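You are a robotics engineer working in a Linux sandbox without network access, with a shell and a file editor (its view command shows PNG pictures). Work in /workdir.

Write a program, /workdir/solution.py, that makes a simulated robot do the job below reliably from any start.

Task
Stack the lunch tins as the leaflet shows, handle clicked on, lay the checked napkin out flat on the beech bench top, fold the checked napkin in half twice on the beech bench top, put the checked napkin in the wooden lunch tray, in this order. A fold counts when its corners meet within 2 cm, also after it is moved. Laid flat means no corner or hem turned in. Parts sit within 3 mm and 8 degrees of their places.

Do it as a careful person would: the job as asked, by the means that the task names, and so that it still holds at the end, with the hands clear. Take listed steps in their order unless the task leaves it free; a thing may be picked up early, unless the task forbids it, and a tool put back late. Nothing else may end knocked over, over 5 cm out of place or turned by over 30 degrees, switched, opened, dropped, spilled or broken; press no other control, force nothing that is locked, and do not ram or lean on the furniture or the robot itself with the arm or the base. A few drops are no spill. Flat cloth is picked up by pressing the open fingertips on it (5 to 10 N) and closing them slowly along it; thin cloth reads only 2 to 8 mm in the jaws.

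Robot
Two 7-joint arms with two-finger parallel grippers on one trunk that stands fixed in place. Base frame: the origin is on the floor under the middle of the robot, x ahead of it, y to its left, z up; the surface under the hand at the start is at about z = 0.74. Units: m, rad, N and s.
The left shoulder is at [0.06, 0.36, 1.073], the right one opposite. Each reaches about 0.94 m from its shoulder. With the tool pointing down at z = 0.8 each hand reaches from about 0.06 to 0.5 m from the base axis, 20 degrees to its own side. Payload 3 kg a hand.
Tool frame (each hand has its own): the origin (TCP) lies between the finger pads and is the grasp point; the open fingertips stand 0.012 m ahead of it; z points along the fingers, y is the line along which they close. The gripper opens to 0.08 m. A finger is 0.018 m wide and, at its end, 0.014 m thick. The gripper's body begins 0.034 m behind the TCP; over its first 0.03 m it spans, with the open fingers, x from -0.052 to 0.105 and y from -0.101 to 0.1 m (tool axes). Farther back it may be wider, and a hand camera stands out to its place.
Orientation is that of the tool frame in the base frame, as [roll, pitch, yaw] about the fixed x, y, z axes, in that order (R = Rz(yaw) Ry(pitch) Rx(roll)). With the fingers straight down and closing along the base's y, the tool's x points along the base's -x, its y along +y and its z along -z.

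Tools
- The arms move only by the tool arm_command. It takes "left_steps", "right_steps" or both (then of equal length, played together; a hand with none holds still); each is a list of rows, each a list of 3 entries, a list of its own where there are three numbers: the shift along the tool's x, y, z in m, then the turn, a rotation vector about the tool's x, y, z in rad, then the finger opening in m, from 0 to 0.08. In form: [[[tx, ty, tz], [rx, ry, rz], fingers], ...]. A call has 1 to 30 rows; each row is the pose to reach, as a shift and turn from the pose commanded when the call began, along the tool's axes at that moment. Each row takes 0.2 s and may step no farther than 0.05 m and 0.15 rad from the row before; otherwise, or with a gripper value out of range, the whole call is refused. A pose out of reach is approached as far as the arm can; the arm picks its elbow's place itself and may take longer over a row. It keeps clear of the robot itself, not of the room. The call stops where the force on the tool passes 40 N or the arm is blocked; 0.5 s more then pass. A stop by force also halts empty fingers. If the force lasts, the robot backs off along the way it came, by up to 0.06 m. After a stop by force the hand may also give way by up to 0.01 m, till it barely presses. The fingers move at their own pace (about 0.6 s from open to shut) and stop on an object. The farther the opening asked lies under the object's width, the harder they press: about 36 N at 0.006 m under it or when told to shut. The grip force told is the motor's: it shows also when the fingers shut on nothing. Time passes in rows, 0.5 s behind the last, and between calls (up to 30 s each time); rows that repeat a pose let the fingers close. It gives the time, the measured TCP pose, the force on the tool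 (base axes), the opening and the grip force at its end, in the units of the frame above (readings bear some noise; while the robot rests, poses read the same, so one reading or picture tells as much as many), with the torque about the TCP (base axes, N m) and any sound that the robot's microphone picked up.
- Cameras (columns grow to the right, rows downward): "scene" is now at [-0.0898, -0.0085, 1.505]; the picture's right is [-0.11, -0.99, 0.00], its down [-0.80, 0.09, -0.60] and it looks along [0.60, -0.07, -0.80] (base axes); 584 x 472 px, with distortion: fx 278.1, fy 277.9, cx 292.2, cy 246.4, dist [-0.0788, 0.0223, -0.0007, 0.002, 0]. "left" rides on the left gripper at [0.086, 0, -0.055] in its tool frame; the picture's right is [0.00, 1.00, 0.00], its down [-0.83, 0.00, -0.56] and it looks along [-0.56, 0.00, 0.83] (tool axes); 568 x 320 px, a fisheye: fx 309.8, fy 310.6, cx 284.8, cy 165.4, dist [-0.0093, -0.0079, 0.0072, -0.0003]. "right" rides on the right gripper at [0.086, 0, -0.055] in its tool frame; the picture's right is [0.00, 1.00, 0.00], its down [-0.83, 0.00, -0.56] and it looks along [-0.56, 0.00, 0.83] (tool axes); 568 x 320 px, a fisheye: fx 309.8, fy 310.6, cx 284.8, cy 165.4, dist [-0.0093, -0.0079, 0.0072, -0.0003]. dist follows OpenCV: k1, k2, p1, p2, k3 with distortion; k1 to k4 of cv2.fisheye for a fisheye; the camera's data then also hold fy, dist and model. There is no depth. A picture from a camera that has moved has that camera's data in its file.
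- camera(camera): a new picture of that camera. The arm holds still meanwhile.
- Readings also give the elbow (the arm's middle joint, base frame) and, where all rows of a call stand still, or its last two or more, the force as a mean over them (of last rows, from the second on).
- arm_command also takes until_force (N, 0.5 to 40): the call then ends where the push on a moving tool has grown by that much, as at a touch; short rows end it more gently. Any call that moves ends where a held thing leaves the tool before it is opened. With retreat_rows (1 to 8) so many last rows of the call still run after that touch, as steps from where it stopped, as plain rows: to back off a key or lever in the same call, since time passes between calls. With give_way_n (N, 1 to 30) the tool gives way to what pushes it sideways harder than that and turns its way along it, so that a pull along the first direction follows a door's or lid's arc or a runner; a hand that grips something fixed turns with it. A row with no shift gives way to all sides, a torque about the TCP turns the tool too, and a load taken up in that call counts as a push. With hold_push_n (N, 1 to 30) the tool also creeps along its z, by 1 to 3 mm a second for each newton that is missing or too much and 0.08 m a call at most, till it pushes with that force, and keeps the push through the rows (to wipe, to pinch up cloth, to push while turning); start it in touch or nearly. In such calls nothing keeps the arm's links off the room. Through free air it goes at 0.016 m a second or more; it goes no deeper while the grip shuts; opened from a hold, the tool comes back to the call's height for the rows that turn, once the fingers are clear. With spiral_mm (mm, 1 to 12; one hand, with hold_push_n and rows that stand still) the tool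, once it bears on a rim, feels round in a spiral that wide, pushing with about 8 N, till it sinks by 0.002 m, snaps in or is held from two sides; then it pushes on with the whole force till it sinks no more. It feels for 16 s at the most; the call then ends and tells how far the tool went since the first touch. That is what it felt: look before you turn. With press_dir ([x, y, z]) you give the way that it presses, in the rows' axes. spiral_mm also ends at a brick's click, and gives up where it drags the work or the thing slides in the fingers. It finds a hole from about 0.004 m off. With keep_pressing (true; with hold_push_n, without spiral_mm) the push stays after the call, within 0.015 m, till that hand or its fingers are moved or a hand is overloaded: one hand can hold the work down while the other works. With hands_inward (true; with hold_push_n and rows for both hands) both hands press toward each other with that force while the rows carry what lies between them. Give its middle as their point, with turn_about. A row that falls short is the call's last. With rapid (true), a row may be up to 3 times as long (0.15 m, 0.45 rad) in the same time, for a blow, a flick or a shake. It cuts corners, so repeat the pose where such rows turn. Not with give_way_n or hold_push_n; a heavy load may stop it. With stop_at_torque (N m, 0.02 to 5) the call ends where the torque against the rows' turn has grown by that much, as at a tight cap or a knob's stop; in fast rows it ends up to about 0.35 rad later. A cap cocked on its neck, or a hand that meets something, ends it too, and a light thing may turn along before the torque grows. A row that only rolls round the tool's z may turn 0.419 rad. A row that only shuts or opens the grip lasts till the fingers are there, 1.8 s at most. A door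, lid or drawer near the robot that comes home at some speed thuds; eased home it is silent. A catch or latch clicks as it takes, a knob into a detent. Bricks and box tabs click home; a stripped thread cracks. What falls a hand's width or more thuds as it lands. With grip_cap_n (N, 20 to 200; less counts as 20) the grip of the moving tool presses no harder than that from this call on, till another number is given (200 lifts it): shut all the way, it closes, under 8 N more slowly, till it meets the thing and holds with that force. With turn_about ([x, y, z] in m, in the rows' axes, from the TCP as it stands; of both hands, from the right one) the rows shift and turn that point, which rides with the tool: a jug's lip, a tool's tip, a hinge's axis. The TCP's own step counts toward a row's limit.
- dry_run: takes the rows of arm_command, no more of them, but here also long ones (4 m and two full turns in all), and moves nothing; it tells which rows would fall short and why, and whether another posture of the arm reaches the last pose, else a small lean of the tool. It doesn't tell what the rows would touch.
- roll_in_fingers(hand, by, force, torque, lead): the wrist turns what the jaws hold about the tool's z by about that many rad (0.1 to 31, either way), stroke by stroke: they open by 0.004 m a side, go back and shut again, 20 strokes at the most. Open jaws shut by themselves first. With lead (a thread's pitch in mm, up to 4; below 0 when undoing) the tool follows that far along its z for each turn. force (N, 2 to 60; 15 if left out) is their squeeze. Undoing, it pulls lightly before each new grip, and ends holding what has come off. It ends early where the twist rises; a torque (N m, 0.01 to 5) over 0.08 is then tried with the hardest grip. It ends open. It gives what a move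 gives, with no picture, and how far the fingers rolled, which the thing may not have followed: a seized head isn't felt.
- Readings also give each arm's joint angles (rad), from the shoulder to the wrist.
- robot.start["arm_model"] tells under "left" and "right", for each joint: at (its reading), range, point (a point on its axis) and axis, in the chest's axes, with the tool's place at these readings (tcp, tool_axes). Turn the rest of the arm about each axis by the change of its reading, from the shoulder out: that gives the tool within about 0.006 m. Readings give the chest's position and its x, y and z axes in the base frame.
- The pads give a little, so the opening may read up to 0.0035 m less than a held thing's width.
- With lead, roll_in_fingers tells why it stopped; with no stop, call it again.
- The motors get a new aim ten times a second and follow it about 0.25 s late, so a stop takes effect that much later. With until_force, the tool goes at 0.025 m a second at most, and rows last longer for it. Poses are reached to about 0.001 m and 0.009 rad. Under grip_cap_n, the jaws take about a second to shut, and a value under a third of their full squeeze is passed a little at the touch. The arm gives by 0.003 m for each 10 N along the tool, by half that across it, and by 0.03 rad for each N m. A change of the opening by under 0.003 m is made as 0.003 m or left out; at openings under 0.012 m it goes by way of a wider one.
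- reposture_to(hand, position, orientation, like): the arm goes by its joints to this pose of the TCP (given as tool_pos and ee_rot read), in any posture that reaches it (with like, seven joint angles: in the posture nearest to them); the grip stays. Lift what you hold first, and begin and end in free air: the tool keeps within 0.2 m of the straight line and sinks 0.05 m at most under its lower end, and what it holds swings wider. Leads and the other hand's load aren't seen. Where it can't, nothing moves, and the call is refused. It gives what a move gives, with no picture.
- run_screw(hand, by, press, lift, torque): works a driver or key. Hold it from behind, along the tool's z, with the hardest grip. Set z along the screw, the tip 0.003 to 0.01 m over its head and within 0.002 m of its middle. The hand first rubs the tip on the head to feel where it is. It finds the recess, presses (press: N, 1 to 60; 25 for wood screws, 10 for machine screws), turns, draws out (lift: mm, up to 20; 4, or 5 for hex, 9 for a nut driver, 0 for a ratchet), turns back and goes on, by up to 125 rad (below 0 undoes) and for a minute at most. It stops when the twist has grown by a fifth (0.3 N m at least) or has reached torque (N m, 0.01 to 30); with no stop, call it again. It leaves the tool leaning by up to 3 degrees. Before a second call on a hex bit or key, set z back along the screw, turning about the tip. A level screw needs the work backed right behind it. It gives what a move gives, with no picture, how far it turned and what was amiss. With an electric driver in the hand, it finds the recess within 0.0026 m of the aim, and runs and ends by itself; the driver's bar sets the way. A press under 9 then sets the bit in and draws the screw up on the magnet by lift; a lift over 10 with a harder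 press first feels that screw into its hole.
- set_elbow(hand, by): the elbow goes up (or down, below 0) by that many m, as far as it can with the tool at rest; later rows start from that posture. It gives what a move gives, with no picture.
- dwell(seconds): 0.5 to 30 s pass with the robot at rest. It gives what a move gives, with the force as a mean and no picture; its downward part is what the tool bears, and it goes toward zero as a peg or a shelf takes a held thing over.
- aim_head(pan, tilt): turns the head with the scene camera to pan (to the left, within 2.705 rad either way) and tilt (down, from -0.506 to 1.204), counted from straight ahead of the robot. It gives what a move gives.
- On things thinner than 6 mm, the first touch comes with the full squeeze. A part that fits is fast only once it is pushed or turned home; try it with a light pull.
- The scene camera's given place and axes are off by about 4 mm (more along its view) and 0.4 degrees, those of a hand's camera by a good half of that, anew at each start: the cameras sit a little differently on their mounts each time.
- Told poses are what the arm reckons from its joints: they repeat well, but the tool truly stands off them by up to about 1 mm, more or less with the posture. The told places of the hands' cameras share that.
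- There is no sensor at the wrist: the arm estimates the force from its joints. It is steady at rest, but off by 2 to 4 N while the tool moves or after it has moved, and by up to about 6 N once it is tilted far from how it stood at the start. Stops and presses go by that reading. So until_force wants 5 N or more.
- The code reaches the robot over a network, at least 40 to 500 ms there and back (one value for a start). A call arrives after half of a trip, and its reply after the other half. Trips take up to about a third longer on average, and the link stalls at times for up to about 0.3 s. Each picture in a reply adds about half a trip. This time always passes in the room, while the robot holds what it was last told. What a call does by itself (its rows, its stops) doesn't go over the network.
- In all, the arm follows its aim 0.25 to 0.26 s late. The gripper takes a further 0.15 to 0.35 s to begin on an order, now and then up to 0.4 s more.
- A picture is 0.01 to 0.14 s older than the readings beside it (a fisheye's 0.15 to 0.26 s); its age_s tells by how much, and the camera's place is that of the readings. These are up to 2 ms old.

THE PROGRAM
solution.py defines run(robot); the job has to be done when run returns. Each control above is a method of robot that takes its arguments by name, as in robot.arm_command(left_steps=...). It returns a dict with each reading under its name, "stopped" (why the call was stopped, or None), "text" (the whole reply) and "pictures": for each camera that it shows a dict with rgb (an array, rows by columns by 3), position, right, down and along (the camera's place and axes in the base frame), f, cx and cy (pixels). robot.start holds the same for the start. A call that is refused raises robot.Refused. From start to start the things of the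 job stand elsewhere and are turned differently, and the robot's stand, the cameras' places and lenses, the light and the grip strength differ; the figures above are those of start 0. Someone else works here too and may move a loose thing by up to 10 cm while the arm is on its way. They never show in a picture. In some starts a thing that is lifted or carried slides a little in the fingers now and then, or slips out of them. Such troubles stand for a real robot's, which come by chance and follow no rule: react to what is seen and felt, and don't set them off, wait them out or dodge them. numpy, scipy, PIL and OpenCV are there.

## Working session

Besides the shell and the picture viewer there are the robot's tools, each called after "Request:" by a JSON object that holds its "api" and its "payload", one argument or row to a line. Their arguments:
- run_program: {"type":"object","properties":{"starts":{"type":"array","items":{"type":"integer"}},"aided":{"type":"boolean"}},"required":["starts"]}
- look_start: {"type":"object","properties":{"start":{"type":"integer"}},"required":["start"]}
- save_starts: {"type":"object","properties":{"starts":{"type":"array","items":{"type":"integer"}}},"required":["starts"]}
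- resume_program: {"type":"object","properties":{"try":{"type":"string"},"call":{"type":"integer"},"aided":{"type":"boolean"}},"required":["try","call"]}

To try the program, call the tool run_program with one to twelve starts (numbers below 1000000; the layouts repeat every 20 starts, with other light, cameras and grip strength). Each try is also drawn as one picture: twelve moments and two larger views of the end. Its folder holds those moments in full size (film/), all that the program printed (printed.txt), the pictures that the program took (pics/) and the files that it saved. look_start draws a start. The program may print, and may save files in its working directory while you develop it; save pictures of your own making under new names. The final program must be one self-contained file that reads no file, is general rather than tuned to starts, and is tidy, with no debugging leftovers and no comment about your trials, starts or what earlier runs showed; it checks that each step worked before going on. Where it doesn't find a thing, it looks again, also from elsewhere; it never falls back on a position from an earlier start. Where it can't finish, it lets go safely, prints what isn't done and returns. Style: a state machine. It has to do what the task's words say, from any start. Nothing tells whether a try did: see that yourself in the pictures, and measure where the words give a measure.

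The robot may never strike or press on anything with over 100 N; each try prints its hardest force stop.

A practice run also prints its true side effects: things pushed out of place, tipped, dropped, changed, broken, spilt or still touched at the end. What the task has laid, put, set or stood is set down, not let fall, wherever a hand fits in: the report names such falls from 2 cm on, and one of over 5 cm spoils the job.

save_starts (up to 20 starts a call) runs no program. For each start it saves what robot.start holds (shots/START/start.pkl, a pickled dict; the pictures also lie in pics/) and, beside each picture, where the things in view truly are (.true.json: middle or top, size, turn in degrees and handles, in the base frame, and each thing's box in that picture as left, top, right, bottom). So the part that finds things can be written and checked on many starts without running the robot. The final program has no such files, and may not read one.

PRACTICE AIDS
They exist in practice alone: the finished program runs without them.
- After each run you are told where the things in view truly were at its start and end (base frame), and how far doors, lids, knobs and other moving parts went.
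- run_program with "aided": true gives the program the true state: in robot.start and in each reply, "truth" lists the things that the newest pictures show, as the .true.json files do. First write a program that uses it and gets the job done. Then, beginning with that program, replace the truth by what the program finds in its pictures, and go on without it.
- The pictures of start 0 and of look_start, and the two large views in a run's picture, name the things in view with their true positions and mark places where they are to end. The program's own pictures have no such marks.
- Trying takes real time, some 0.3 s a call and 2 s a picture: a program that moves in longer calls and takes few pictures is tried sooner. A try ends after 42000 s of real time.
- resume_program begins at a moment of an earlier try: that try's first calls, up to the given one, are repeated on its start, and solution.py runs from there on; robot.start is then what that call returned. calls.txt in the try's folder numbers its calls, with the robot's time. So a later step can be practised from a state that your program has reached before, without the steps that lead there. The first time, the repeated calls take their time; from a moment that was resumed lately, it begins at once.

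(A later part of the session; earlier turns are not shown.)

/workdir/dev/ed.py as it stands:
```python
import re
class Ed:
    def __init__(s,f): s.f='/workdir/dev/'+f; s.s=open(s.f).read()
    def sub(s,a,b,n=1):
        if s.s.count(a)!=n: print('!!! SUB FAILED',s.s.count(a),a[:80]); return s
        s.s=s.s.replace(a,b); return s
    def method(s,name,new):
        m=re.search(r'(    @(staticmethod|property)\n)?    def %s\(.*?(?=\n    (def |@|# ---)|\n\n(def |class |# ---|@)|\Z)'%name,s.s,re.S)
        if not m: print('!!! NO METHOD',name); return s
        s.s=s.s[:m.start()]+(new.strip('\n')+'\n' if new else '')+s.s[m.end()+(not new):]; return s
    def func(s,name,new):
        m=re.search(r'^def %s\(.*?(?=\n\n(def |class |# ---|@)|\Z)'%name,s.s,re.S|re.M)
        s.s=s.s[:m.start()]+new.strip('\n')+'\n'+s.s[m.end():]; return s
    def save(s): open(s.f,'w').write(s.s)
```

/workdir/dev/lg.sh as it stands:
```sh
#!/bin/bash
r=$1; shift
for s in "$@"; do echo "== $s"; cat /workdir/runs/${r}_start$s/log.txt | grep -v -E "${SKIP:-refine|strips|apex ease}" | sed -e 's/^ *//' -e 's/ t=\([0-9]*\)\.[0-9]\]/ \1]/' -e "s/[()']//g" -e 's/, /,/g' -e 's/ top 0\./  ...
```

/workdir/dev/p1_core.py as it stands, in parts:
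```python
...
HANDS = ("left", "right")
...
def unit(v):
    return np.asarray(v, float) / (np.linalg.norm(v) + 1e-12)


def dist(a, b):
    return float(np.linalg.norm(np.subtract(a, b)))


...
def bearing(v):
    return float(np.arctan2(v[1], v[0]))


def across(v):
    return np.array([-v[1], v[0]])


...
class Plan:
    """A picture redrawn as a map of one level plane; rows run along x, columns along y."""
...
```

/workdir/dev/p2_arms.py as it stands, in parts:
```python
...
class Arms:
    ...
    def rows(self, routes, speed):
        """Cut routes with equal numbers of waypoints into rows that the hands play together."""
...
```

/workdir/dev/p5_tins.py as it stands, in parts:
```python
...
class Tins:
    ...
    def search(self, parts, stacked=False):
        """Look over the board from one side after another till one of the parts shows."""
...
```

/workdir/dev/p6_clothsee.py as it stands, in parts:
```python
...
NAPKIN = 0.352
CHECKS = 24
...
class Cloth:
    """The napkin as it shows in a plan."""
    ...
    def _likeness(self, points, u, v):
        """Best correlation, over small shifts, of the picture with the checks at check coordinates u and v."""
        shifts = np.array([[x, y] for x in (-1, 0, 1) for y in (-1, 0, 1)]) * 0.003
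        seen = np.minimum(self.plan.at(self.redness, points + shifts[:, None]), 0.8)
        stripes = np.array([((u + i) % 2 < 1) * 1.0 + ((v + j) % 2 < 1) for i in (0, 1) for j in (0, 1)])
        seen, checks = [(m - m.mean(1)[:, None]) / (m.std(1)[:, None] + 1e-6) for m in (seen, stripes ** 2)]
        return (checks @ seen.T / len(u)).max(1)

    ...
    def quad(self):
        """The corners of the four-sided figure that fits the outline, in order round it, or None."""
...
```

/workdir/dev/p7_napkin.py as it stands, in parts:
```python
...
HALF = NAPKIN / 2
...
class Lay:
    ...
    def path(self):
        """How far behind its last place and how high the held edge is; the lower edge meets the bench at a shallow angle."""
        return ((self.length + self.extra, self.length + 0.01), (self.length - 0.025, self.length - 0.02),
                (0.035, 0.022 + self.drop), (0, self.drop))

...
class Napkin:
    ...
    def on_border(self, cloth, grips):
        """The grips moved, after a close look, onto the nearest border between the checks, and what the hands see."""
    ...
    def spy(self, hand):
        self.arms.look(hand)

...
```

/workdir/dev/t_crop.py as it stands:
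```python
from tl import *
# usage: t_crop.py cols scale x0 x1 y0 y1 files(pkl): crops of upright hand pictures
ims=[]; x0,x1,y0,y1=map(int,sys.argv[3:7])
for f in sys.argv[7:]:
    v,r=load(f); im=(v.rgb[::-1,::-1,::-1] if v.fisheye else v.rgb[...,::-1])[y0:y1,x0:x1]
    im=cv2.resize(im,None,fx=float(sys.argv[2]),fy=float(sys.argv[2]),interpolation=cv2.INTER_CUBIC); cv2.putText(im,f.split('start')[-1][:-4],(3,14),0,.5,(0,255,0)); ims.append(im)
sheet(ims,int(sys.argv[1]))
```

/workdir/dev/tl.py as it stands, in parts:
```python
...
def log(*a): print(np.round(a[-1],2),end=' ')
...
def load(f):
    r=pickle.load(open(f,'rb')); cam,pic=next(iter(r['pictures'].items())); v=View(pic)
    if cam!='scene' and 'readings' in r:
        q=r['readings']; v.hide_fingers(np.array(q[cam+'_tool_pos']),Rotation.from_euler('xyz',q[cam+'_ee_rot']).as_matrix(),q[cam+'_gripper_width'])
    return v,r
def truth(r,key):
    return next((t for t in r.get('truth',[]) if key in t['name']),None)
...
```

```bash
cd /workdir/dev; python3 - <<'EOF'
from tl import *
import re
for s in (123,118,135,125,116,9,2,110,126,133,117,128):
    fs=sorted(glob.glob('../runs/054_start%d/*on_border.pkl'%s))
    v,r=load(fs[-1]); q=r['readings']
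    print(s,[(h[0],np.round(q[h+'_tool_pos'],3).tolist(),np.round(q[h+'_joint angles'],2).tolist(),np.round(q[h+'_elbow'],2).tolist()) for h in HANDS])
print([ (h,[np.round(j['range'],2).tolist() for j in pickle.load(open('../shots/0/start.pkl','rb'))['arm_model'][h]['joints']]) for h in HANDS])
EOF
grep -n "short" ../runs/054_start1{23,18}/log.txt | cut -c1-600; grep -c "" ../runs/054_start123/calls.txt; tail -8 ../runs/054_start123/calls.txt | cut -c1-200
```

```text
123 [('l', [0.634, -0.046, 0.852], [2.86, -1.48, -1.71, 1.43, -1.27, 1.39, -1.3], [0.39, 0.37, 1.09]), ('r', [0.513, -0.155, 0.852], [0.23, 0.22, 0.19, 2.53, 0.09, 0.2, -0.41], [0.2, -0.31, 1.36])]
118 [('l', [0.603, -0.157, 0.852], [0.87, 0.91, -0.21, 1.27, 0.43, 1.01, -1.78], [0.27, 0.14, 1.2]), ('r', [0.499, -0.281, 0.853], [0.62, 0.13, -0.38, 2.64, 0.67, 0.26, -1.25], [0.17, -0.32, 1.38])]
135 [('l', [0.618, 0.017, 0.853], [0.6, 0.62, -0.09, 1.76, 0.34, 0.83, -1.98], [0.27, 0.23, 1.28]), ('r', [0.514, -0.108, 0.852], [0.46, 0.27, 0.06, 2.45, 0.23, 0.25, -0.59], [0.2, -0.28, 1.36])]
125 [('l', [0.629, -0.083, 0.852], [0.65, 0.8, -0.04, 1.44, 0.28, 0.94, -1.83], [0.29, 0.19, 1.23]), ('r', [0.525, -0.208, 0.852], [0.29, 0.21, 0.05, 2.53, 0.37, 0.25, -0.88], [0.2, -0.31, 1.36])]
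116 [('l', [0.629, -0.135, 0.852], [0.59, 0.94, 0.13, 1.2, 0.1, 1.04, -1.78], [0.31, 0.18, 1.19]), ('r', [0.51, -0.247, 0.852], [-0.02, 0.16, 0.27, 2.62, 0.25, 0.19, -0.75], [0.19, -0.34, 1.37])]
9 [('l', [0.629, -0.147, 0.851], [0.85, 0.97, -0.26, 1.17, 0.47, 1.07, -1.8], [0.28, 0.14, 1.19]), ('r', [0.526, -0.272, 0.852], [-0.0, 0.18, 0.2, 2.57, 0.35, 0.25, -1.02], [0.2, -0.34, 1.37])]
2 [('l', [0.646, -0.111, 0.852], [0.56, 0.94, 0.12, 1.2, 0.11, 1.05, -1.82], [0.31, 0.19, 1.19]), ('r', [0.526, -0.222, 0.853], [0.15, 0.2, 0.15, 2.56, 0.27, 0.21, -0.7], [0.2, -0.33, 1.37])]
110 [('l', [0.505, -0.036, 0.852], [0.65, 0.42, 0.08, 2.19, -0.02, 0.33, -0.13], [0.22, 0.23, 1.33]), ('r', [0.612, -0.159, 0.853], [0.11, 0.48, 0.21, 2.02, 0.13, 0.74, -2.08], [0.27, -0.32, 1.32])]
126 [('l', [0.503, 0.004, 0.852], [0.77, 0.36, -0.08, 2.29, 0.2, 0.3, -0.34], [0.2, 0.23, 1.34]), ('r', [0.609, -0.121, 0.853], [-0.34, 0.65, 0.74, 1.97, -0.35, 0.77, -1.71], [0.3, -0.39, 1.29])]
133 [('l', [0.626, -0.081, 0.852], [0.61, 0.79, 0.02, 1.46, 0.24, 0.92, -1.79], [0.29, 0.2, 1.24]), ('r', [0.522, -0.206, 0.852], [1.02, 0.26, -0.62, 2.5, 0.8, 0.33, -1.18], [0.18, -0.26, 1.36])]
117 [('l', [0.637, -0.081, 0.853], [0.7, 0.84, -0.12, 1.37, 0.33, 1.01, -1.97], [0.29, 0.18, 1.22]), ('r', [0.517, -0.192, 0.852], [0.22, 0.2, 0.14, 2.56, 0.21, 0.2, -0.59], [0.2, -0.32, 1.37])]
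128 [('l', [0.622, -0.144, 0.852], [0.69, 0.92, -0.0, 1.23, 0.25, 1.01, -1.7], [0.29, 0.17, 1.2]), ('r', [0.519, -0.269, 0.852], [0.42, 0.17, -0.18, 2.57, 0.57, 0.29, -1.19], [0.19, -0.32, 1.37])]
../runs/054_start123/log.txt:43:  short {'left': 0.031358150154667544, 'right': 0.011418909078201322} ['left hand out of reach, approached as far as the arm can: row 1 (row 1: joint 1, 2 at its end (1 is at the shoulder); short by 0.02 m and 0.0 rad)']
../runs/054_start123/log.txt:44:  short {'left': 0.020896745889163938, 'right': 0.011319076134394925} ['left hand out of reach, approached as far as the arm can: row 1 (row 1: joint 1, 2 at its end (1 is at the shoulder); short by 0.021 m and 0.0 rad)']
../runs/054_start123/log.txt:45:TROUBLE a hand fell short ['left hand out of reach, approached as far as the arm can: row 1 (row 1: joint 1, 2 at its end (1 is at the shoulder); short by 0.021 m and 0.0 rad)']
../runs/054_start118/log.txt:36:  short {'left': 0.02211969744391015, 'right': 0.011434328583316136} ['left hand out of reach, approached as far as the arm can: row 1 (row 1: the arm would meet the other arm; short by 0.011 m and 0.0 rad)']
88
81 162.9 s camera
82 167.4 s arm_command
83 167.4 s camera
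84 167.5 s camera
85 169.1 s arm_command
86 170.2 s arm_command
87 171.7 s arm_command
88 172.5 s arm_commandTraceback (most recent call last):
  File "<stdin>", line 7, in <module>
KeyError: 'joints'
```

```bash
cd /workdir/dev; python3 - <<'EOF'
from tl import *
am=pickle.load(open('../shots/0/start.pkl','rb'))['arm_model']['left']; print(type(am), [k for k in am] if isinstance(am,dict) else '')
for k,v in am.items(): print(k,str(v)[:420])
for d in sorted(glob.glob('../runs/05[34]_start*')):
    bad=[]
    for f in sorted(glob.glob(d+'/*.pkl')):
        q=pickle.load(open(f,'rb'))['readings']
        for h in HANDS:
            j=q[h+'_joint angles']
            if abs(j[0])>1.35 or abs(j[2])>1.35: bad.append((os.path.basename(f)[:9],h[0],np.round(j[:3],1).tolist()))
    print(d[8:],len(bad),bad[:3],bad[-1:])
EOF
```

```text
<class 'dict'> ['at', 'range', 'point', 'axis', 'slides', 'tcp', 'tool_axes']
at [0.10245, 0.00506, 0.03805, 2.0827, -0.00087, 1.05278, 0.13928]
range [[-2.86234, 2.86234], [-1.72788, 1.72788], [-2.86234, 2.86234], [0.10472, 3.03687], [-2.86234, 2.86234], [-0.57596, 3.12414], [-3.64774, 2.07694]]
point [[0.06, 0.36, 0.0], [0.06, 0.36, 0.0], [0.0616, 0.3598, 0.316], [0.1433, 0.3483, 0.3156], [0.5142, 0.2958, 0.1975], [0.5142, 0.2958, 0.1975], [0.6014, 0.2835, 0.0905]]
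axis [[0.0, 0.0, -1.0], [0.1022, 0.9948, 0.0], [-0.0051, 0.0005, -1.0], [0.14, 0.9902, -0.0002], [-0.8607, 0.1218, 0.4943], [0.1404, 0.9901, 0.0005], [-0.001, -0.0004, 1.0]]
slides [False, False, False, False, False, False, False]
tcp [0.6015, 0.2835, -0.0095]
tool_axes [[-1.0, 0.0017, -0.001], [0.0017, 1.0, 0.0004], [0.001, 0.0004, -1.0]]
053_start110 2 [('159_close', 'l', [1.4, 0.2, -0.8]), ('160_close', 'l', [1.4, 0.2, -0.8])] [('160_close', 'l', [1.4, 0.2, -0.8])]
053_start121 0 [] []
053_start123 9 [('192_take_', 'l', [1.4, 0.2, -0.6]), ('203_take_', 'l', [1.9, 0.3, -1.1]), ('216_close', 'l', [2.7, -1.1, -2.0])] [('251_close', 'l', [2.6, -0.7, -1.8])]
053_start125 0 [] []
053_start126 0 [] []
053_start127 4 [('168_folde', 'l', [-1.6, 1.0, 2.2]), ('170_locat', 'l', [-1.6, 1.0, 2.2]), ('178_folde', 'l', [-1.6, 1.0, 2.2])] [('197_folde', 'l', [-1.5, 1.0, 2.1])]
053_start128 3 [('184_close', 'r', [1.4, 0.0, -0.6]), ('185_close', 'r', [1.4, 0.0, -0.6]), ('233_flatt', 'r', [1.2, 0.7, -1.5])] [('233_flatt', 'r', [1.2, 0.7, -1.5])]
053_start131 0 [] []
053_start133 0 [] []
053_start135 0 [] []
053_start2 1 [('157_spy.p', 'l', [0.0, 1.6, 1.4])] [('157_spy.p', 'l', [0.0, 1.6, 1.4])]
053_start4 14 [('090_searc', 'l', [1.8, -0.2, -1.6]), ('094_locat', 'l', [1.4, -0.1, -1.4]), ('098_searc', 'l', [1.8, -0.4, -1.6])] [('140_searc', 'l', [1.8, -0.6, -1.5])]
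054_start110 0 [] []
054_start116 10 [('100_folde', 'r', [-1.7, -0.6, 1.9]), ('102_locat', 'r', [-2.4, -0.5, 1.8]), ('110_folde', 'r', [-1.6, -0.9, 1.7])] [('131_folde', 'r', [-1.8, -1.0, 1.5])]
054_start117 0 [] []
054_start118 3 [('084_folde', 'l', [-1.4, 0.9, 2.1]), ('086_folde', 'l', [-1.4, 0.9, 2.1]), ('088_folde', 'l', [-1.4, 0.9, 2.1])] [('088_folde', 'l', [-1.4, 0.9, 2.1])]
054_start123 2 [('083_on_bo', 'l', [2.9, -1.5, -1.7]), ('084_on_bo', 'l', [2.9, -1.5, -1.7])] [('084_on_bo', 'l', [2.9, -1.5, -1.7])]
054_start125 0 [] []
054_start126 0 [] []
054_start128 7 [('101_folde', 'l', [-1.5, 1.0, 2.1]), ('103_folde', 'l', [-1.5, 1.0, 2.1]), ('105_locat', 'l', [-1.5, 1.0, 2.1])] [('135_folde', 'l', [-1.5, 1.0, 2.1])]
054_start133 7 [('096_close', 'r', [1.5, 0.1, -0.7]), ('097_close', 'r', [1.5, 0.1, -0.7]), ('178_folde', 'l', [-1.9, 0.9, 2.2])] [('191_close', 'r', [1.5, -0.1, -0.9])]
054_start135 0 [] []
054_start2 0 [] []
054_start9 0 [] []
```

```bash
cd /workdir/dev; python3 - <<'EOF'
from tl import *
for d,h in (('054_start123','left'),('054_start116','right'),('054_start128','left'),('053_start123','left')):
    print(d); last=None
    for f in sorted(glob.glob('../runs/%s/*.pkl'%d))[-16:]:
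        q=pickle.load(open(f,'rb'))['readings']; j=np.round(q[h+'_joint angles'],1).tolist()
        if j!=last: print('  ',os.path.basename(f)[:12],np.round(q[h+'_tool_pos'],2).tolist(),j)
        last=j
EOF
```

```text
054_start123
   006_locate.p [0.45, 0.34, 1.1] [0.2, -0.5, -0.1, 2.5, -0.1, 1.2, -0.4]
   027_take_far [0.45, -0.0, 0.98] [0.5, 0.1, 0.3, 2.1, -0.1, 1.0, -0.3]
   038_take_ape [0.41, -0.03, 0.94] [0.9, 0.1, -0.1, 2.3, 0.0, 0.8, -0.1]
   049_flatten. [0.45, 0.34, 1.1] [0.5, -0.6, -0.4, 2.5, -0.2, 1.2, -0.3]
   051_close_lo [0.66, 0.08, 0.87] [0.6, 0.6, -0.2, 1.8, 0.2, 0.8, -2.6]
   066_flatten. [0.45, 0.34, 1.1] [0.7, -0.6, -0.6, 2.5, -0.4, 1.2, -0.1]
   068_on_borde [0.52, 0.04, 0.85] [1.1, 0.4, -0.5, 2.2, 0.3, 0.6, -1.0]
   076_hung.pkl [0.62, 0.14, 0.92] [1.0, 0.4, -0.7, 2.0, 0.4, 0.8, -0.7]
   081_folded.p [0.45, 0.34, 1.1] [1.0, -0.7, -0.8, 2.5, -0.5, 1.3, -0.0]
   083_on_borde [0.63, -0.05, 0.85] [2.9, -1.5, -1.7, 1.4, -1.3, 1.4, -1.3]
054_start116
   076_hung.pkl [0.82, -0.17, 0.92] [0.1, 1.0, 0.3, 1.0, -0.3, 1.2, -2.0]
   081_folded.p [0.59, -0.2, 1.13] [0.1, 0.3, 0.2, 1.5, 0.1, 1.8, 0.3]
   083_on_borde [0.51, -0.25, 0.85] [-0.0, 0.2, 0.3, 2.6, 0.3, 0.2, -0.7]
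   092_spy.pkl [0.48, -0.27, 0.8] [-0.2, 0.3, 0.4, 2.7, 0.2, 0.0, -0.7]
   094_hung.pkl [0.71, -0.12, 0.9] [-0.1, 0.7, 0.5, 1.6, -0.2, 0.9, -1.4]
   100_folded.p [0.52, -0.09, 1.0] [-1.7, -0.6, 1.9, 1.8, 0.7, 1.7, 0.0]
   102_locate.p [0.52, -0.58, 1.05] [-2.4, -0.5, 1.8, 1.9, 0.3, 1.6, -0.7]
   110_folded.p [0.52, -0.09, 1.0] [-1.6, -0.9, 1.7, 1.8, 0.8, 1.8, -0.1]
   112_close_lo [0.47, -0.24, 0.87] [-1.5, -0.2, 1.8, 2.6, 0.8, 0.6, -2.3]
   119_tucked.p [0.47, -0.16, 0.76] [-1.8, -0.7, 2.3, 2.4, 1.3, 0.7, -2.6]
   121_tucked.p [0.47, -0.16, 0.79] [-1.7, -0.6, 2.2, 2.4, 1.2, 0.7, -2.5]
   123_hung.pkl [0.68, -0.37, 0.91] [-2.3, -0.7, 2.1, 1.8, 0.9, 1.1, -2.4]
   129_folded.p [0.51, -0.34, 1.0] [-1.8, -0.9, 1.5, 2.0, 0.7, 1.8, -0.6]
   131_folded.p [0.52, -0.36, 1.0] [-1.8, -1.0, 1.5, 2.0, 0.7, 1.8, -0.6]
054_start128
   084_on_borde [0.62, -0.14, 0.85] [0.7, 0.9, -0.0, 1.2, 0.2, 1.0, -1.7]
   093_spy.pkl [0.59, -0.19, 0.8] [0.1, 1.5, 1.2, 1.1, -1.1, 1.2, -1.1]
   095_hung.pkl [0.64, 0.05, 0.91] [-0.6, 1.0, 1.2, 1.8, -1.1, 1.0, 0.0]
   101_folded.p [0.45, 0.23, 1.1] [-1.5, 1.0, 2.1, 2.4, -0.8, 1.5, 0.5]
   117_close_lo [0.35, -0.06, 0.87] [-0.4, 0.7, 1.3, 2.4, -1.3, 0.7, 0.9]
   123_tucked.p [0.4, -0.08, 0.76] [-0.1, 1.0, 0.9, 2.1, -1.5, 0.7, 1.0]
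   125_tucked.p [0.4, -0.08, 0.79] [-0.1, 0.9, 1.0, 2.2, -1.4, 0.7, 1.0]
   127_hung.pkl [0.65, -0.25, 0.91] [0.4, 1.3, 0.9, 0.8, -1.2, 1.1, -0.0]
   133_folded.p [0.45, 0.23, 1.1] [-1.5, 1.0, 2.1, 2.4, -0.8, 1.5, 0.5]
053_start123
   164_flatten. [0.45, 0.34, 1.1] [0.9, -0.7, -0.7, 2.5, -0.5, 1.3, -0.1]
   166_close_lo [0.67, 0.09, 0.87] [1.0, 0.7, -0.7, 1.7, 0.6, 0.9, -1.2]
   181_flatten. [0.45, 0.34, 1.1] [0.9, -0.7, -0.7, 2.5, -0.5, 1.3, -0.0]
   192_take_far [0.45, -0.0, 0.98] [1.4, 0.2, -0.6, 2.1, 0.0, 1.0, -0.4]
   203_take_ape [0.43, -0.02, 0.94] [1.9, 0.3, -1.1, 2.2, 0.4, 0.8, -0.4]
   214_flatten. [0.45, 0.34, 1.1] [1.1, -0.8, -0.9, 2.5, -0.6, 1.3, 0.1]
   216_close_lo [0.67, 0.06, 0.87] [2.7, -1.1, -2.0, 1.6, -1.1, 1.2, -1.9]
   231_flatten. [0.45, 0.34, 1.1] [1.4, -1.1, -1.0, 2.4, -0.8, 1.6, 0.3]
   233_close_lo [0.68, 0.06, 0.87] [2.7, -1.2, -1.9, 1.5, -1.2, 1.3, -0.3]
   248_flatten. [0.45, 0.34, 1.1] [1.3, -1.0, -1.0, 2.4, -0.8, 1.5, 0.2]
   250_close_lo [0.38, 0.01, 0.87] [2.6, -0.7, -1.8, 2.4, -1.0, 0.9, 0.3]
```

```bash
cd /workdir/dev; python3 - <<'EOF'
from tl import *
ims=[]
for s in (118,128,117,135,125,116,9,2,110,126,133):
    a=sorted(glob.glob('../runs/054_start%d/*on_border.pkl'%s))[-1]; b=sorted(glob.glob('../runs/054_start%d/*spy.pkl'%s))[0]
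    o=[]
    for f in (a,b):
        q=pickle.load(open(f,'rb'))['readings']; L,R=(np.array(q[h+'_tool_pos']) for h in HANDS); o.append((L,R,q))
    way=unit((o[0][0]-o[0][1])[:2])
    print(s,'line %.0f'%np.degrees(bearing(way)),[(h[0],np.round([(o[1][k]-o[0][k])[:2]@way*1000,(o[1][k]-o[0][k])[:2]@across(way)*1000],1).tolist(),round(o[1][k][2]*1000-740),round(o[1][2][h+'_gripper_width']*1000,1)) for k,h in enumerate(HANDS)],np.round(o[1][2]['left_joint angles'][:3],1),np.round(o[1][2]['right_joint angles'][:3],1))
EOF
for s in 118 128 117 135 125 116 9 2 110 126 133; do grep -A4 "fold_twice" ../runs/054_start$s/log.txt | grep -E "press|hem" | tr '\n' ' '; echo; done; python3 t_crop.py 4 0.8 84 484 0 320 ../runs/054_start{118,128,117,135,125,116,9,2}/*spy.pkl
```

```text
118 line 50 [('l', [-57.7, -5.9], 59, 13.0), ('r', [-35.5, -3.2], 64, 1.9)] [0.2 1.4 1.2] [0.2 0.2 0. ]
128 line 51 [('l', [-55.5, -5.1], 60, 3.2), ('r', [-33.8, -3.0], 65, 3.6)] [0.1 1.5 1.2] [0.2 0.3 0. ]
117 line 43 [('l', [-57.6, 7.3], 59, 3.1), ('r', [-35.5, 3.0], 66, 3.1)] [ 0.8  0.9 -0.1] [0.1 0.3 0.3]
135 line 50 [('l', [-53.6, -3.4], 59, 3.7), ('r', [-32.4, -4.5], 66, 3.7)] [ 0.6  0.7 -0.1] [0.3 0.4 0.2]
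125 line 50 [('l', [-57.7, 1.6], 59, 3.2), ('r', [-36.9, 3.1], 68, 2.0)] [ 0.7  0.9 -0. ] [0.1 0.3 0.2]
116 line 43 [('l', [-55.0, 4.7], 60, 3.6), ('r', [-34.8, 1.8], 63, 2.5)] [0.6 1.  0.2] [-0.2  0.3  0.4]
9 line 50 [('l', [-58.2, -3.5], 57, 3.7), ('r', [-37.0, -0.7], 66, 1.9)] [0.7 1.1 0. ] [-0.2  0.3  0.4]
2 line 43 [('l', [-60.0, 0.4], 59, 3.8), ('r', [-38.4, -0.6], 68, 2.7)] [0.6 1.  0.2] [0.  0.3 0.3]
110 line 131 [('l', [-59.5, -4.6], 60, 4.1), ('r', [-38.2, -1.5], 65, 2.9)] [0.7 0.7 0.1] [0.1 0.6 0.2]
126 line 130 [('l', [-64.5, -1.2], 59, 4.2), ('r', [-41.9, 2.7], 65, 2.9)] [ 0.8  0.6 -0. ] [-0.3  0.8  0.7]
133 line 50 [('l', [-59.0, -0.7], 59, 3.8), ('r', [-38.3, -1.8], 66, 3.0)] [-0.   1.3  1.1] [ 0.8  0.3 -0.4]
  hem left -2 
  hem left -5 
  hem left -4 
  hem left -7 
  hem left -3 
  hem left -5 
  hem left -3 
  hem left 0 
  hem left 0 
  hem left 4 
  hem left -2 
```

View /workdir/dev/a.png

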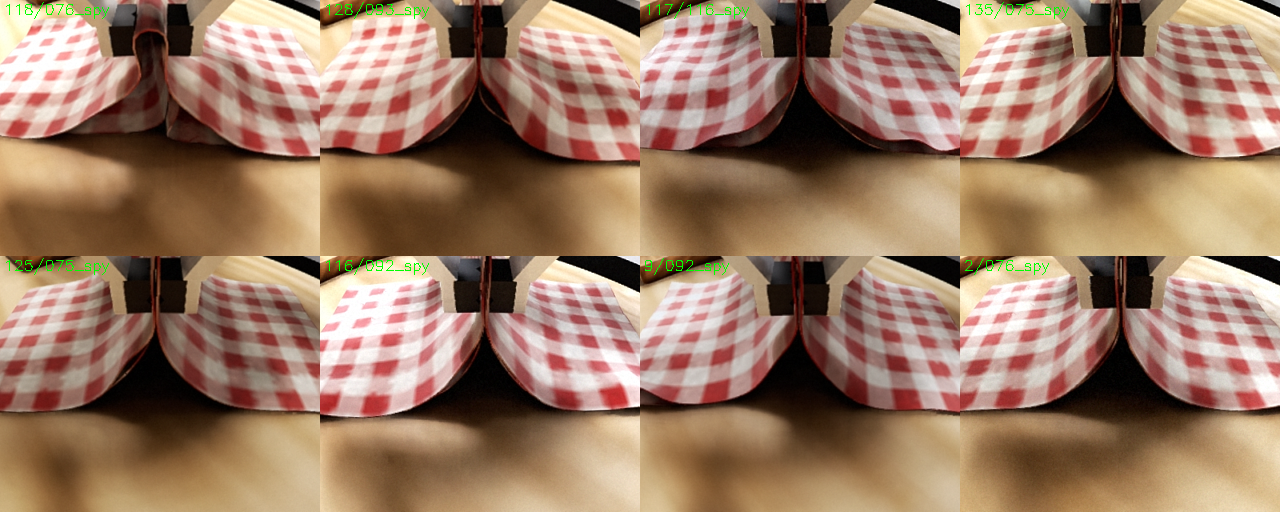

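```bash
cd /workdir/dev; cp p7_napkin.py old_p7_v10.py; cp p6_clothsee.py old_p6_v2.py; python3 - <<'EOF'
from ed import Ed
e=Ed('p6_clothsee.py')
e.method('flatness','''
    def flatness(self, quad, counts=(CHECKS, CHECKS)):
        """How well the worst part of a figure shows so many checks, and how far the outline strays from that figure."""
        blocks = []
        for i, j in np.mgrid[:counts[0]:4, :counts[1]:4].reshape(2, -1).T:
            u, v = np.mgrid[i + 0.25:i + 4:0.5, j + 0.25:j + 4:0.5].reshape(2, -1)
            s, t = u / counts[0], v / counts[1]
            blocks.append(self._likeness(np.stack([(1 - s) * (1 - t), s * (1 - t), s * t, (1 - s) * t], -1) @ quad, u, v))
        rim = np.vstack([np.linspace(a, b, 60) for a, b in zip(quad, np.roll(quad, -1, 0))])
        return np.min(blocks, 0).max(), np.linalg.norm(rim[:, None] - self.outline, axis=-1).min(1).max()
''')
e.save()
EOF
cat > t_ver4.py <<'EOF'
from tl import *
fs=sorted(sum([glob.glob('../runs/%s_start*/*_folded.pkl'%r) for r in sys.argv[1].split(',')],[])); last=None; rows=[]
for f in fs:
    v,r=load(f); t=truth(r,'napkin')
    if not t or t['lies_open']>0.6: continue
    c=np.array(t['own_corners']); d=sorted(dist(a,b) for a,b in combinations(c,2)); strip=t['lies_open']>0.42; S=d[1] if strip else d[-1]
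    if (f.split('/')[2],round(S*1000))==last: continue
    last=(f.split('/')[2],round(S*1000))
    z=0.747 if c[:,2].min()>0.744 else 0.742; L=NAPKIN if strip else HALF; D=0.22+0.75*L
    P=Plan(v,t['centre'],0.55*D,z,D/400); C=Cloth(P); q=C.quad()
    if q is None: continue
    if dist(q[0],q[1])<dist(q[1],q[2]): q=np.roll(q,1,0)
    ex=np.linalg.norm(q-np.roll(q,-1,0),axis=1)-(L,HALF,L,HALF)
    m,g=C.flatness(q,(24 if strip else 12,12))
    rows.append((strip,S,'%s %8s %s%3d %s ex %3d %3d A%.2f match %.2f gap %2d'%(f[8:11],f.split('start')[-1][:-11],'P' if strip else 'S',S*1000,'T' if z>.745 else ' ',ex.min()*1000,ex.max()*1000,C.area/L/HALF,m,g*1000)))
for r in sorted(rows): print(r[2])
EOF
python3 t_ver4.py 053,054
```

```text
054  125/083 S  8   ex   0   7 A1.05 match 0.99 gap  4
054    9/100 S  8   ex   1   4 A1.04 match 0.98 gap 10
053  126/147 S  8   ex  -2   6 A1.03 match 0.98 gap  2
054  110/084 S  9   ex   4   8 A1.08 match 0.98 gap  4
054  133/178 S  9   ex   5   7 A1.08 match 0.99 gap  3
054  126/083 S 13   ex   0   3 A1.03 match 0.98 gap  2
054    2/113 S 13 T ex   0  17 A1.10 match 0.52 gap  8
054  116/100 S 14   ex   4   8 A1.07 match 0.97 gap  7
054  135/083 S 14   ex   4   5 A1.07 match 0.98 gap  5
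054    2/084 S 16   ex   2   6 A1.06 match 0.99 gap  4
053  127/197 S 18 T ex  -7  21 A1.06 match 0.29 gap 10
053  127/168 S 18   ex   2   6 A1.04 match 0.97 gap  9
054    9/129 S 20 T ex  -2  16 A1.06 match 0.67 gap 10
053  131/193 S 20 T ex  -2  15 A1.08 match 0.44 gap  5
054  135/112 S 23 T ex   2   7 A1.07 match 0.90 gap  5
054  125/112 S 29 T ex  -1   9 A1.05 match 0.44 gap 10
053  135/147 S 29   ex   1   7 A1.06 match 0.95 gap  7
053  131/164 S 31   ex   1   4 A1.04 match 0.99 gap  2
053  110/176 S 32 T ex   0  26 A1.11 match 0.43 gap  9
053  110/147 S 37   ex   0  17 A1.08 match 0.58 gap 13
053  126/176 S 55 T ex  -6   7 A1.02 match -0.12 gap  4
053  135/188 S 56 T ex   0   5 A1.04 match -0.00 gap  8
054  128/101 S 57   ex   5  21 A1.13 match 0.47 gap 15
053  135/176 S 57 T ex  -2   5 A1.02 match -0.01 gap  8
054  117/124 S 62   ex   7  16 A1.16 match 0.29 gap 22
054  116/129 S 63 T ex   2  11 A1.11 match 0.35 gap 13
054  128/133 S 67 T ex   1  28 A1.16 match 0.11 gap 15
053  125/192 S 70   ex  10  17 A1.18 match 0.09 gap 26
054  110/113 S122 T ex  10  52 A1.24 match -0.22 gap 42
054  118/084 S281   ex  16  96 A1.45 match -0.05 gap 53
054  110/065 P  3   ex   3   4 A1.04 match 0.99 gap  5
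054  125/064 P  4   ex   0   5 A1.02 match 0.97 gap  5
053  126/126 P  5   ex  -3   2 A1.00 match 0.95 gap  5
054  133/159 P  6   ex  -1  10 A1.04 match 0.97 gap  9
054  123/081 P  6   ex  -2   5 A1.01 match 0.95 gap  7
053  127/147 P  7   ex  -3   2 A1.01 match 0.97 gap  8
053  131/143 P  7   ex  -3   2 A1.01 match 0.98 gap  6
053  125/171 P  7   ex  -3   3 A1.01 match 0.94 gap 11
054    9/081 P  7   ex  -1   4 A1.01 match 0.96 gap  9
054  116/081 P  8   ex   0   3 A1.02 match 0.95 gap  8
054    2/065 P  9   ex  -4   5 A1.02 match 0.96 gap  8
054  118/064 P  9   ex  -2   0 A1.00 match 0.97 gap  6
054  126/064 P 10   ex  -2   0 A1.01 match 0.96 gap  7
053  135/126 P 10   ex  -6   5 A1.02 match 0.97 gap  8
053    2/149 P 10   ex  -3   5 A1.02 match 0.96 gap  8
054  135/064 P 11   ex  -2   3 A1.02 match 0.96 gap  6
054  117/105 P 13   ex  -1  12 A1.03 match 0.66 gap  7
054  128/082 P 16   ex  -1   5 A1.02 match 0.96 gap  5
053  133/227 P 21   ex   0  10 A1.04 match 0.95 gap  8
053  128/248 P 21   ex   1   8 A1.03 match 0.92 gap  8
053  110/126 P 28   ex  -2   5 A1.03 match 0.95 gap  7
```

```bash
cd /workdir/dev; W=150 ./lg.sh 053 4 | head -40; ls ../runs/053_start4/*.pkl | head -12; python3 - <<'EOF'
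from tl import *
for f in sorted(glob.glob('../runs/053_start4/*.pkl'))[:12]:
    v,r=load(f); print(os.path.basename(f),[(t['name'][:6],t['centre'],t.get('tilt'),t.get('foot_top_z')) for t in r['truth'] if 'tin' in t['name'] and 'lid' not in t['name']])
EOF
```

```text
== 4
## look_round 0.0
## stack_tins 3.9
survey 0 [426.1561,161.5477,749.3943] -90.1775
located yellow [401.2568,326.0153,795.0549] -89.9271 -89.7223
jaws 0.0032 0.79
[14 29] stopped in row 6 left hand: the held thing left the tool; the commanded pose is now the 
TROUBLE stopped in row 6 left hand: the held thing left the tool; the commanded pose is now the measured o []
## stack_tins 31.7
survey 0 [425.4848,161.6096,749.2896] -90.2546
TROUBLE the yellow part does not stay in view []
## stack_tins 158.3
survey 0 [425.828,161.8581,750.0461] -90.6925
TROUBLE the yellow part does not stay in view []
## stack_tins 281.5
survey 0 [425.803,162.2256,749.1343] -90.1864
TROUBLE the yellow part does not stay in view []
## stack_tins 408.3
survey 0 [426.0347,161.7482,749.1432] -90.5363
../runs/053_start4/003_run.pkl
../runs/053_start4/005_search.pkl
../runs/053_start4/007_survey.pkl
../runs/053_start4/009_locate.pkl
../runs/053_start4/018_survey.pkl
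../runs/053_start4/020_search.pkl
../runs/053_start4/022_search.pkl
../runs/053_start4/024_search.pkl
../runs/053_start4/026_locate.pkl
../runs/053_start4/028_search.pkl
../runs/053_start4/030_search.pkl
../runs/053_start4/032_search.pkl
003_run.pkl [('yellow', [0.4, 0.322, 0.774], 0, [0.752, 0.797]), ('red en', [0.53, 0.322, 0.774], 0, [0.752, 0.797])]
005_search.pkl [('yellow', [0.4, 0.322, 0.774], 0, [0.752, 0.797]), ('red en', [0.53, 0.322, 0.774], 0, [0.752, 0.797])]
007_survey.pkl [('yellow', [0.4, 0.322, 0.774], 0, [0.752, 0.797]), ('red en', [0.53, 0.322, 0.774], 0, [0.752, 0.797]), ('lunch ', [0.899, 0.227, 0.873], 0, [0.74, 1.005])]
009_locate.pkl [('yellow', [0.4, 0.322, 0.774], 0, [0.752, 0.797]), ('red en', [0.53, 0.322, 0.774], 0, [0.752, 0.797])]
018_survey.pkl [('yellow', [0.456, 0.329, 0.795], 36, [0.747, 0.844]), ('red en', [0.544, 0.321, 0.774], 0, [0.752, 0.797]), ('lunch ', [0.899, 0.227, 0.873], 0, [0.74, 1.005])]
020_search.pkl [('yellow', [0.456, 0.329, 0.795], 36, [0.747, 0.844]), ('red en', [0.544, 0.321, 0.774], 0, [0.752, 0.797])]
022_search.pkl [('yellow', [0.456, 0.329, 0.795], 36, [0.747, 0.844]), ('red en', [0.544, 0.321, 0.774], 0, [0.752, 0.797]), ('lunch ', [0.899, 0.227, 0.873], 0, [0.74, 1.005])]
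024_search.pkl [('yellow', [0.456, 0.329, 0.795], 36, [0.747, 0.844]), ('red en', [0.544, 0.321, 0.774], 0, [0.752, 0.797])]
026_locate.pkl [('yellow', [0.456, 0.329, 0.795], 36, [0.747, 0.844]), ('red en', [0.544, 0.321, 0.774], 0, [0.752, 0.797]), ('lunch ', [0.899, 0.227, 0.873], 0, [0.74, 1.005])]
028_search.pkl [('yellow', [0.456, 0.329, 0.795], 36, [0.747, 0.844]), ('red en', [0.544, 0.321, 0.774], 0, [0.752, 0.797])]
030_search.pkl [('yellow', [0.456, 0.329, 0.795], 36, [0.747, 0.844]), ('red en', [0.544, 0.321, 0.774], 0, [0.752, 0.797]), ('lunch ', [0.899, 0.227, 0.873], 0, [0.74, 1.005])]
032_search.pkl [('yellow', [0.456, 0.329, 0.795], 36, [0.747, 0.844]), ('red en', [0.544, 0.321, 0.774], 0, [0.752, 0.797])]
```

```bash
cd /workdir/runs; for r in 027 028 034 039 053 054; do echo "run $r: $(ls -d ${r}_start* | wc -l) starts"; grep -H "^   \[.*left the tool" ${r}_start*/log.txt | sed -e 's/log.txt://' -e 's/; the comm.*//' | cut -c1-120; done; for r in 034 039 053; do for d in ${r}_start*; do echo -n "${d#*start}:$(grep -m1 '## park_tray' $d/log.txt | awk '{printf "%d",$3}') "; done; echo; done
```

```text
run 027: 10 starts
027_start14/   [14 t=31.7] stopped in row 5 (left hand): the held thing left the tool
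027_start18/   [28 t=56.8] stopped in row 7 (left hand): the held thing left the tool
027_start5/   [57 t=109.8] stopped in row 6 (left hand): the held thing left the tool
run 028: 12 starts
028_start10/   [96 t=186.7] stopped in row 2 (right hand): the held thing left the tool
028_start11/   [131 t=299.6] stopped in row 2 (left hand): the held thing left the tool
028_start44/   [16 t=40.4] stopped in row 4 (left hand): the held thing left the tool
028_start8/   [61 t=150.3] stopped in row 2 (left hand): the held thing left the tool
run 034: 12 starts
034_start10/   [256 t=506.0] stopped in row 2 (left hand): the held thing left the tool
034_start12/   [28 t=55.4] stopped in row 6 (left hand): the held thing left the tool
034_start12/   [55 t=103.1] stopped in row 5 (left hand): the held thing left the tool
034_start16/   [177 t=344.3] stopped in row 2 (left hand): the held thing left the tool
034_start2/   [28 t=56.0] stopped in row 6 (left hand): the held thing left the tool
034_start2/   [55 t=107.1] stopped in row 9 (left hand): the held thing left the tool
034_start2/   [159 t=355.8] stopped in row 6 (left hand): the held thing left the tool
034_start2/   [216 t=491.7] stopped in row 11 (left hand): the held thing left the tool
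034_start2/   [230 t=520.5] stopped in row 8 (left hand): the held thing left the tool
034_start2/   [259 t=593.6] stopped in row 15 (left hand): the held thing left the tool
034_start4/   [87 t=177.2] stopped in row 5 (left hand): the held thing left the tool
034_start4/   [255 t=589.3] stopped in row 17 (left hand): the held thing left the tool
034_start5/   [42 t=82.9] stopped in row 4 (left hand): the held thing left the tool
034_start9/   [103 t=194.3] stopped in row 2 (right hand): the held thing left the tool
run 039: 12 starts
039_start110/   [14 t=27.9] stopped in row 8 (left hand): the held thing left the tool
039_start112/   [251 t=521.5] stopped in row 2 (right hand): the held thing left the tool
039_start113/   [32 t=65.3] stopped in row 3 (left hand): the held thing left the tool
039_start113/   [76 t=145.8] stopped in row 5 (left hand): the held thing left the tool
039_start116/   [14 t=29.8] stopped in row 7 (left hand): the held thing left the tool
039_start116/   [27 t=55.1] stopped in row 5 (left hand): the held thing left the tool
039_start4/   [14 t=27.5] stopped in row 5 (left hand): the held thing left the tool
039_start4/   [116 t=243.9] stopped in row 16 (left hand): the held thing left the tool
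039_start4/   [134 t=281.9] stopped in row 8 (left hand): the held thing left the tool
run 053: 12 starts
053_start123/   [126 t=236.1] stopped in row 2 (left hand): the held thing left the tool
053_start2/   [42 t=81.9] stopped in row 6 (left hand): the held thing left the tool
053_start4/   [14 t=29.0] stopped in row 6 (left hand): the held thing left the tool
run 054: 12 starts
054_start110/   [31 t=69.8] stopped in row 20 (left hand): the held thing left the tool
054_start110/   [101 t=211.3] stopped in row 17 (left hand): the held thing left the tool
054_start125/   [100 t=222.1] stopped in row 20 (right hand): the held thing left the tool
054_start126/   [105 t=231.8] stopped in row 16 (left hand): the held thing left the tool
054_start128/   [42 t=89.9] stopped in row 16 (left hand): the held thing left the tool
054_start2/   [31 t=71.8] stopped in row 20 (left hand): the held thing left the tool
054_start2/   [101 t=234.1] stopped in row 20 (left hand): the held thing left the tool
054_start9/   [117 t=249.6] stopped in row 20 (right hand): the held thing left the tool
0:133 10:145 12:168 13:132 14:156 15:111 16:129 19:144 2: 4: 5:153 9:116 
100:127 105:153 109:146 110: 112:170 113:185 116:183 117:158 118:136 119:123 2:124 4: 
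110:113 121: 123:125 125:196 126:122 127:145 128:117 131:117 133:113 135:113 2:153 4: 
```

```bash
cd /workdir/dev; python3 - <<'EOF'
from tl import *
import re
for d in sorted(sum([glob.glob('../runs/%s_start*'%r) for r in ('027','028','034','039','053')],[])):
    L=open(d+'/log.txt').read().split('## park_tray')[0].split('\n'); part=None
    for l in L:
        m=re.search(r'located (\w+)',l)
        if m: part=m.group(1)
        m=re.match(r'   \[(\d+) t.*row (\d+).*left the tool',l)
        if m:
            n=int(m.group(1)); fs=sorted(glob.glob(d+'/*.pkl')); key={'yellow':'yellow','red':'red en','lid':'lid','handle':'handle'}[part]
            T=lambda fs:next((t for f in fs for t in pickle.load(open(f,'rb')).get('truth',[]) if key in t['name']),None)
            a=T([f for f in fs if int(os.path.basename(f)[:3])<n][::-1]); b=T([f for f in fs if int(os.path.basename(f)[:3])>n])
            print(d[8:],part,'row',m.group(2),a['centre'],'->',b and (b['centre'],b['tilt'],b['foot_top_z']))
EOF
```

```text
027_start14 yellow row 5 [0.4, 0.422, 0.774] -> ([0.433, 0.416, 0.774], 0, [0.752, 0.797])
027_start18 red row 7 [0.508, 0.279, 0.774] -> ([0.519, 0.273, 0.774], 0, [0.752, 0.797])
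027_start5 handle row 6 [0.647, 0.412, 0.76] -> ([0.78, 0.453, 0.749], 90, [0.74, 0.758])
028_start44 handle row 4 [0.675, 0.389, 0.749] -> ([0.68, 0.392, 0.749], 90, [0.74, 0.758])
034_start12 red row 6 [0.592, 0.413, 0.774] -> ([0.602, 0.409, 0.774], 0, [0.752, 0.797])
034_start12 lid row 5 [0.621, 0.25, 0.767] -> ([0.621, 0.248, 0.767], 0, [0.752, 0.782])
034_start2 red row 6 [0.582, 0.343, 0.774] -> ([0.679, 0.341, 0.774], 0, [0.752, 0.797])
034_start2 lid row 9 [0.605, 0.179, 0.767] -> ([0.579, 0.183, 0.767], 0, [0.752, 0.782])
034_start2 handle row 6 [0.587, 0.364, 0.761] -> ([0.59, 0.367, 0.761], 90, [0.752, 0.77])
034_start2 handle row 11 [0.589, 0.36, 0.761] -> ([0.587, 0.36, 0.761], 90, [0.752, 0.77])
034_start2 handle row 8 [0.587, 0.36, 0.761] -> ([0.584, 0.361, 0.761], 90, [0.752, 0.77])
034_start2 handle row 15 [0.591, 0.361, 0.761] -> None
034_start4 handle row 5 [0.563, 0.332, 0.761] -> ([0.537, 0.332, 0.761], 90, [0.752, 0.77])
034_start4 handle row 17 [0.562, 0.332, 0.761] -> None
034_start5 lid row 4 [0.556, 0.213, 0.767] -> ([0.555, 0.213, 0.767], 0, [0.752, 0.782])
039_start110 yellow row 8 [0.305, 0.441, 0.774] -> ([0.343, 0.393, 0.774], 0, [0.752, 0.797])
039_start113 red row 3 [0.482, 0.418, 0.774] -> ([0.485, 0.415, 0.774], 0, [0.752, 0.797])
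039_start113 handle row 5 [0.578, 0.405, 0.76] -> ([0.575, 0.404, 0.76], 0, [0.752, 0.768])
039_start116 yellow row 7 [0.442, 0.326, 0.774] -> ([0.441, 0.325, 0.774], 0, [0.752, 0.797])
039_start116 yellow row 5 [0.441, 0.325, 0.774] -> ([0.471, 0.328, 0.774], 0, [0.752, 0.797])
039_start4 yellow row 5 [0.4, 0.322, 0.774] -> ([0.402, 0.325, 0.774], 0, [0.752, 0.797])
039_start4 handle row 16 [0.561, 0.334, 0.761] -> ([0.554, 0.333, 0.761], 90, [0.752, 0.77])
039_start4 handle row 8 [0.554, 0.333, 0.761] -> ([0.595, 0.345, 0.76], 180, [0.752, 0.768])
053_start2 lid row 6 [0.605, 0.179, 0.767] -> ([0.6, 0.188, 0.767], 0, [0.752, 0.782])
053_start4 yellow row 6 [0.4, 0.322, 0.774] -> ([0.456, 0.329, 0.795], 36, [0.747, 0.844])
```

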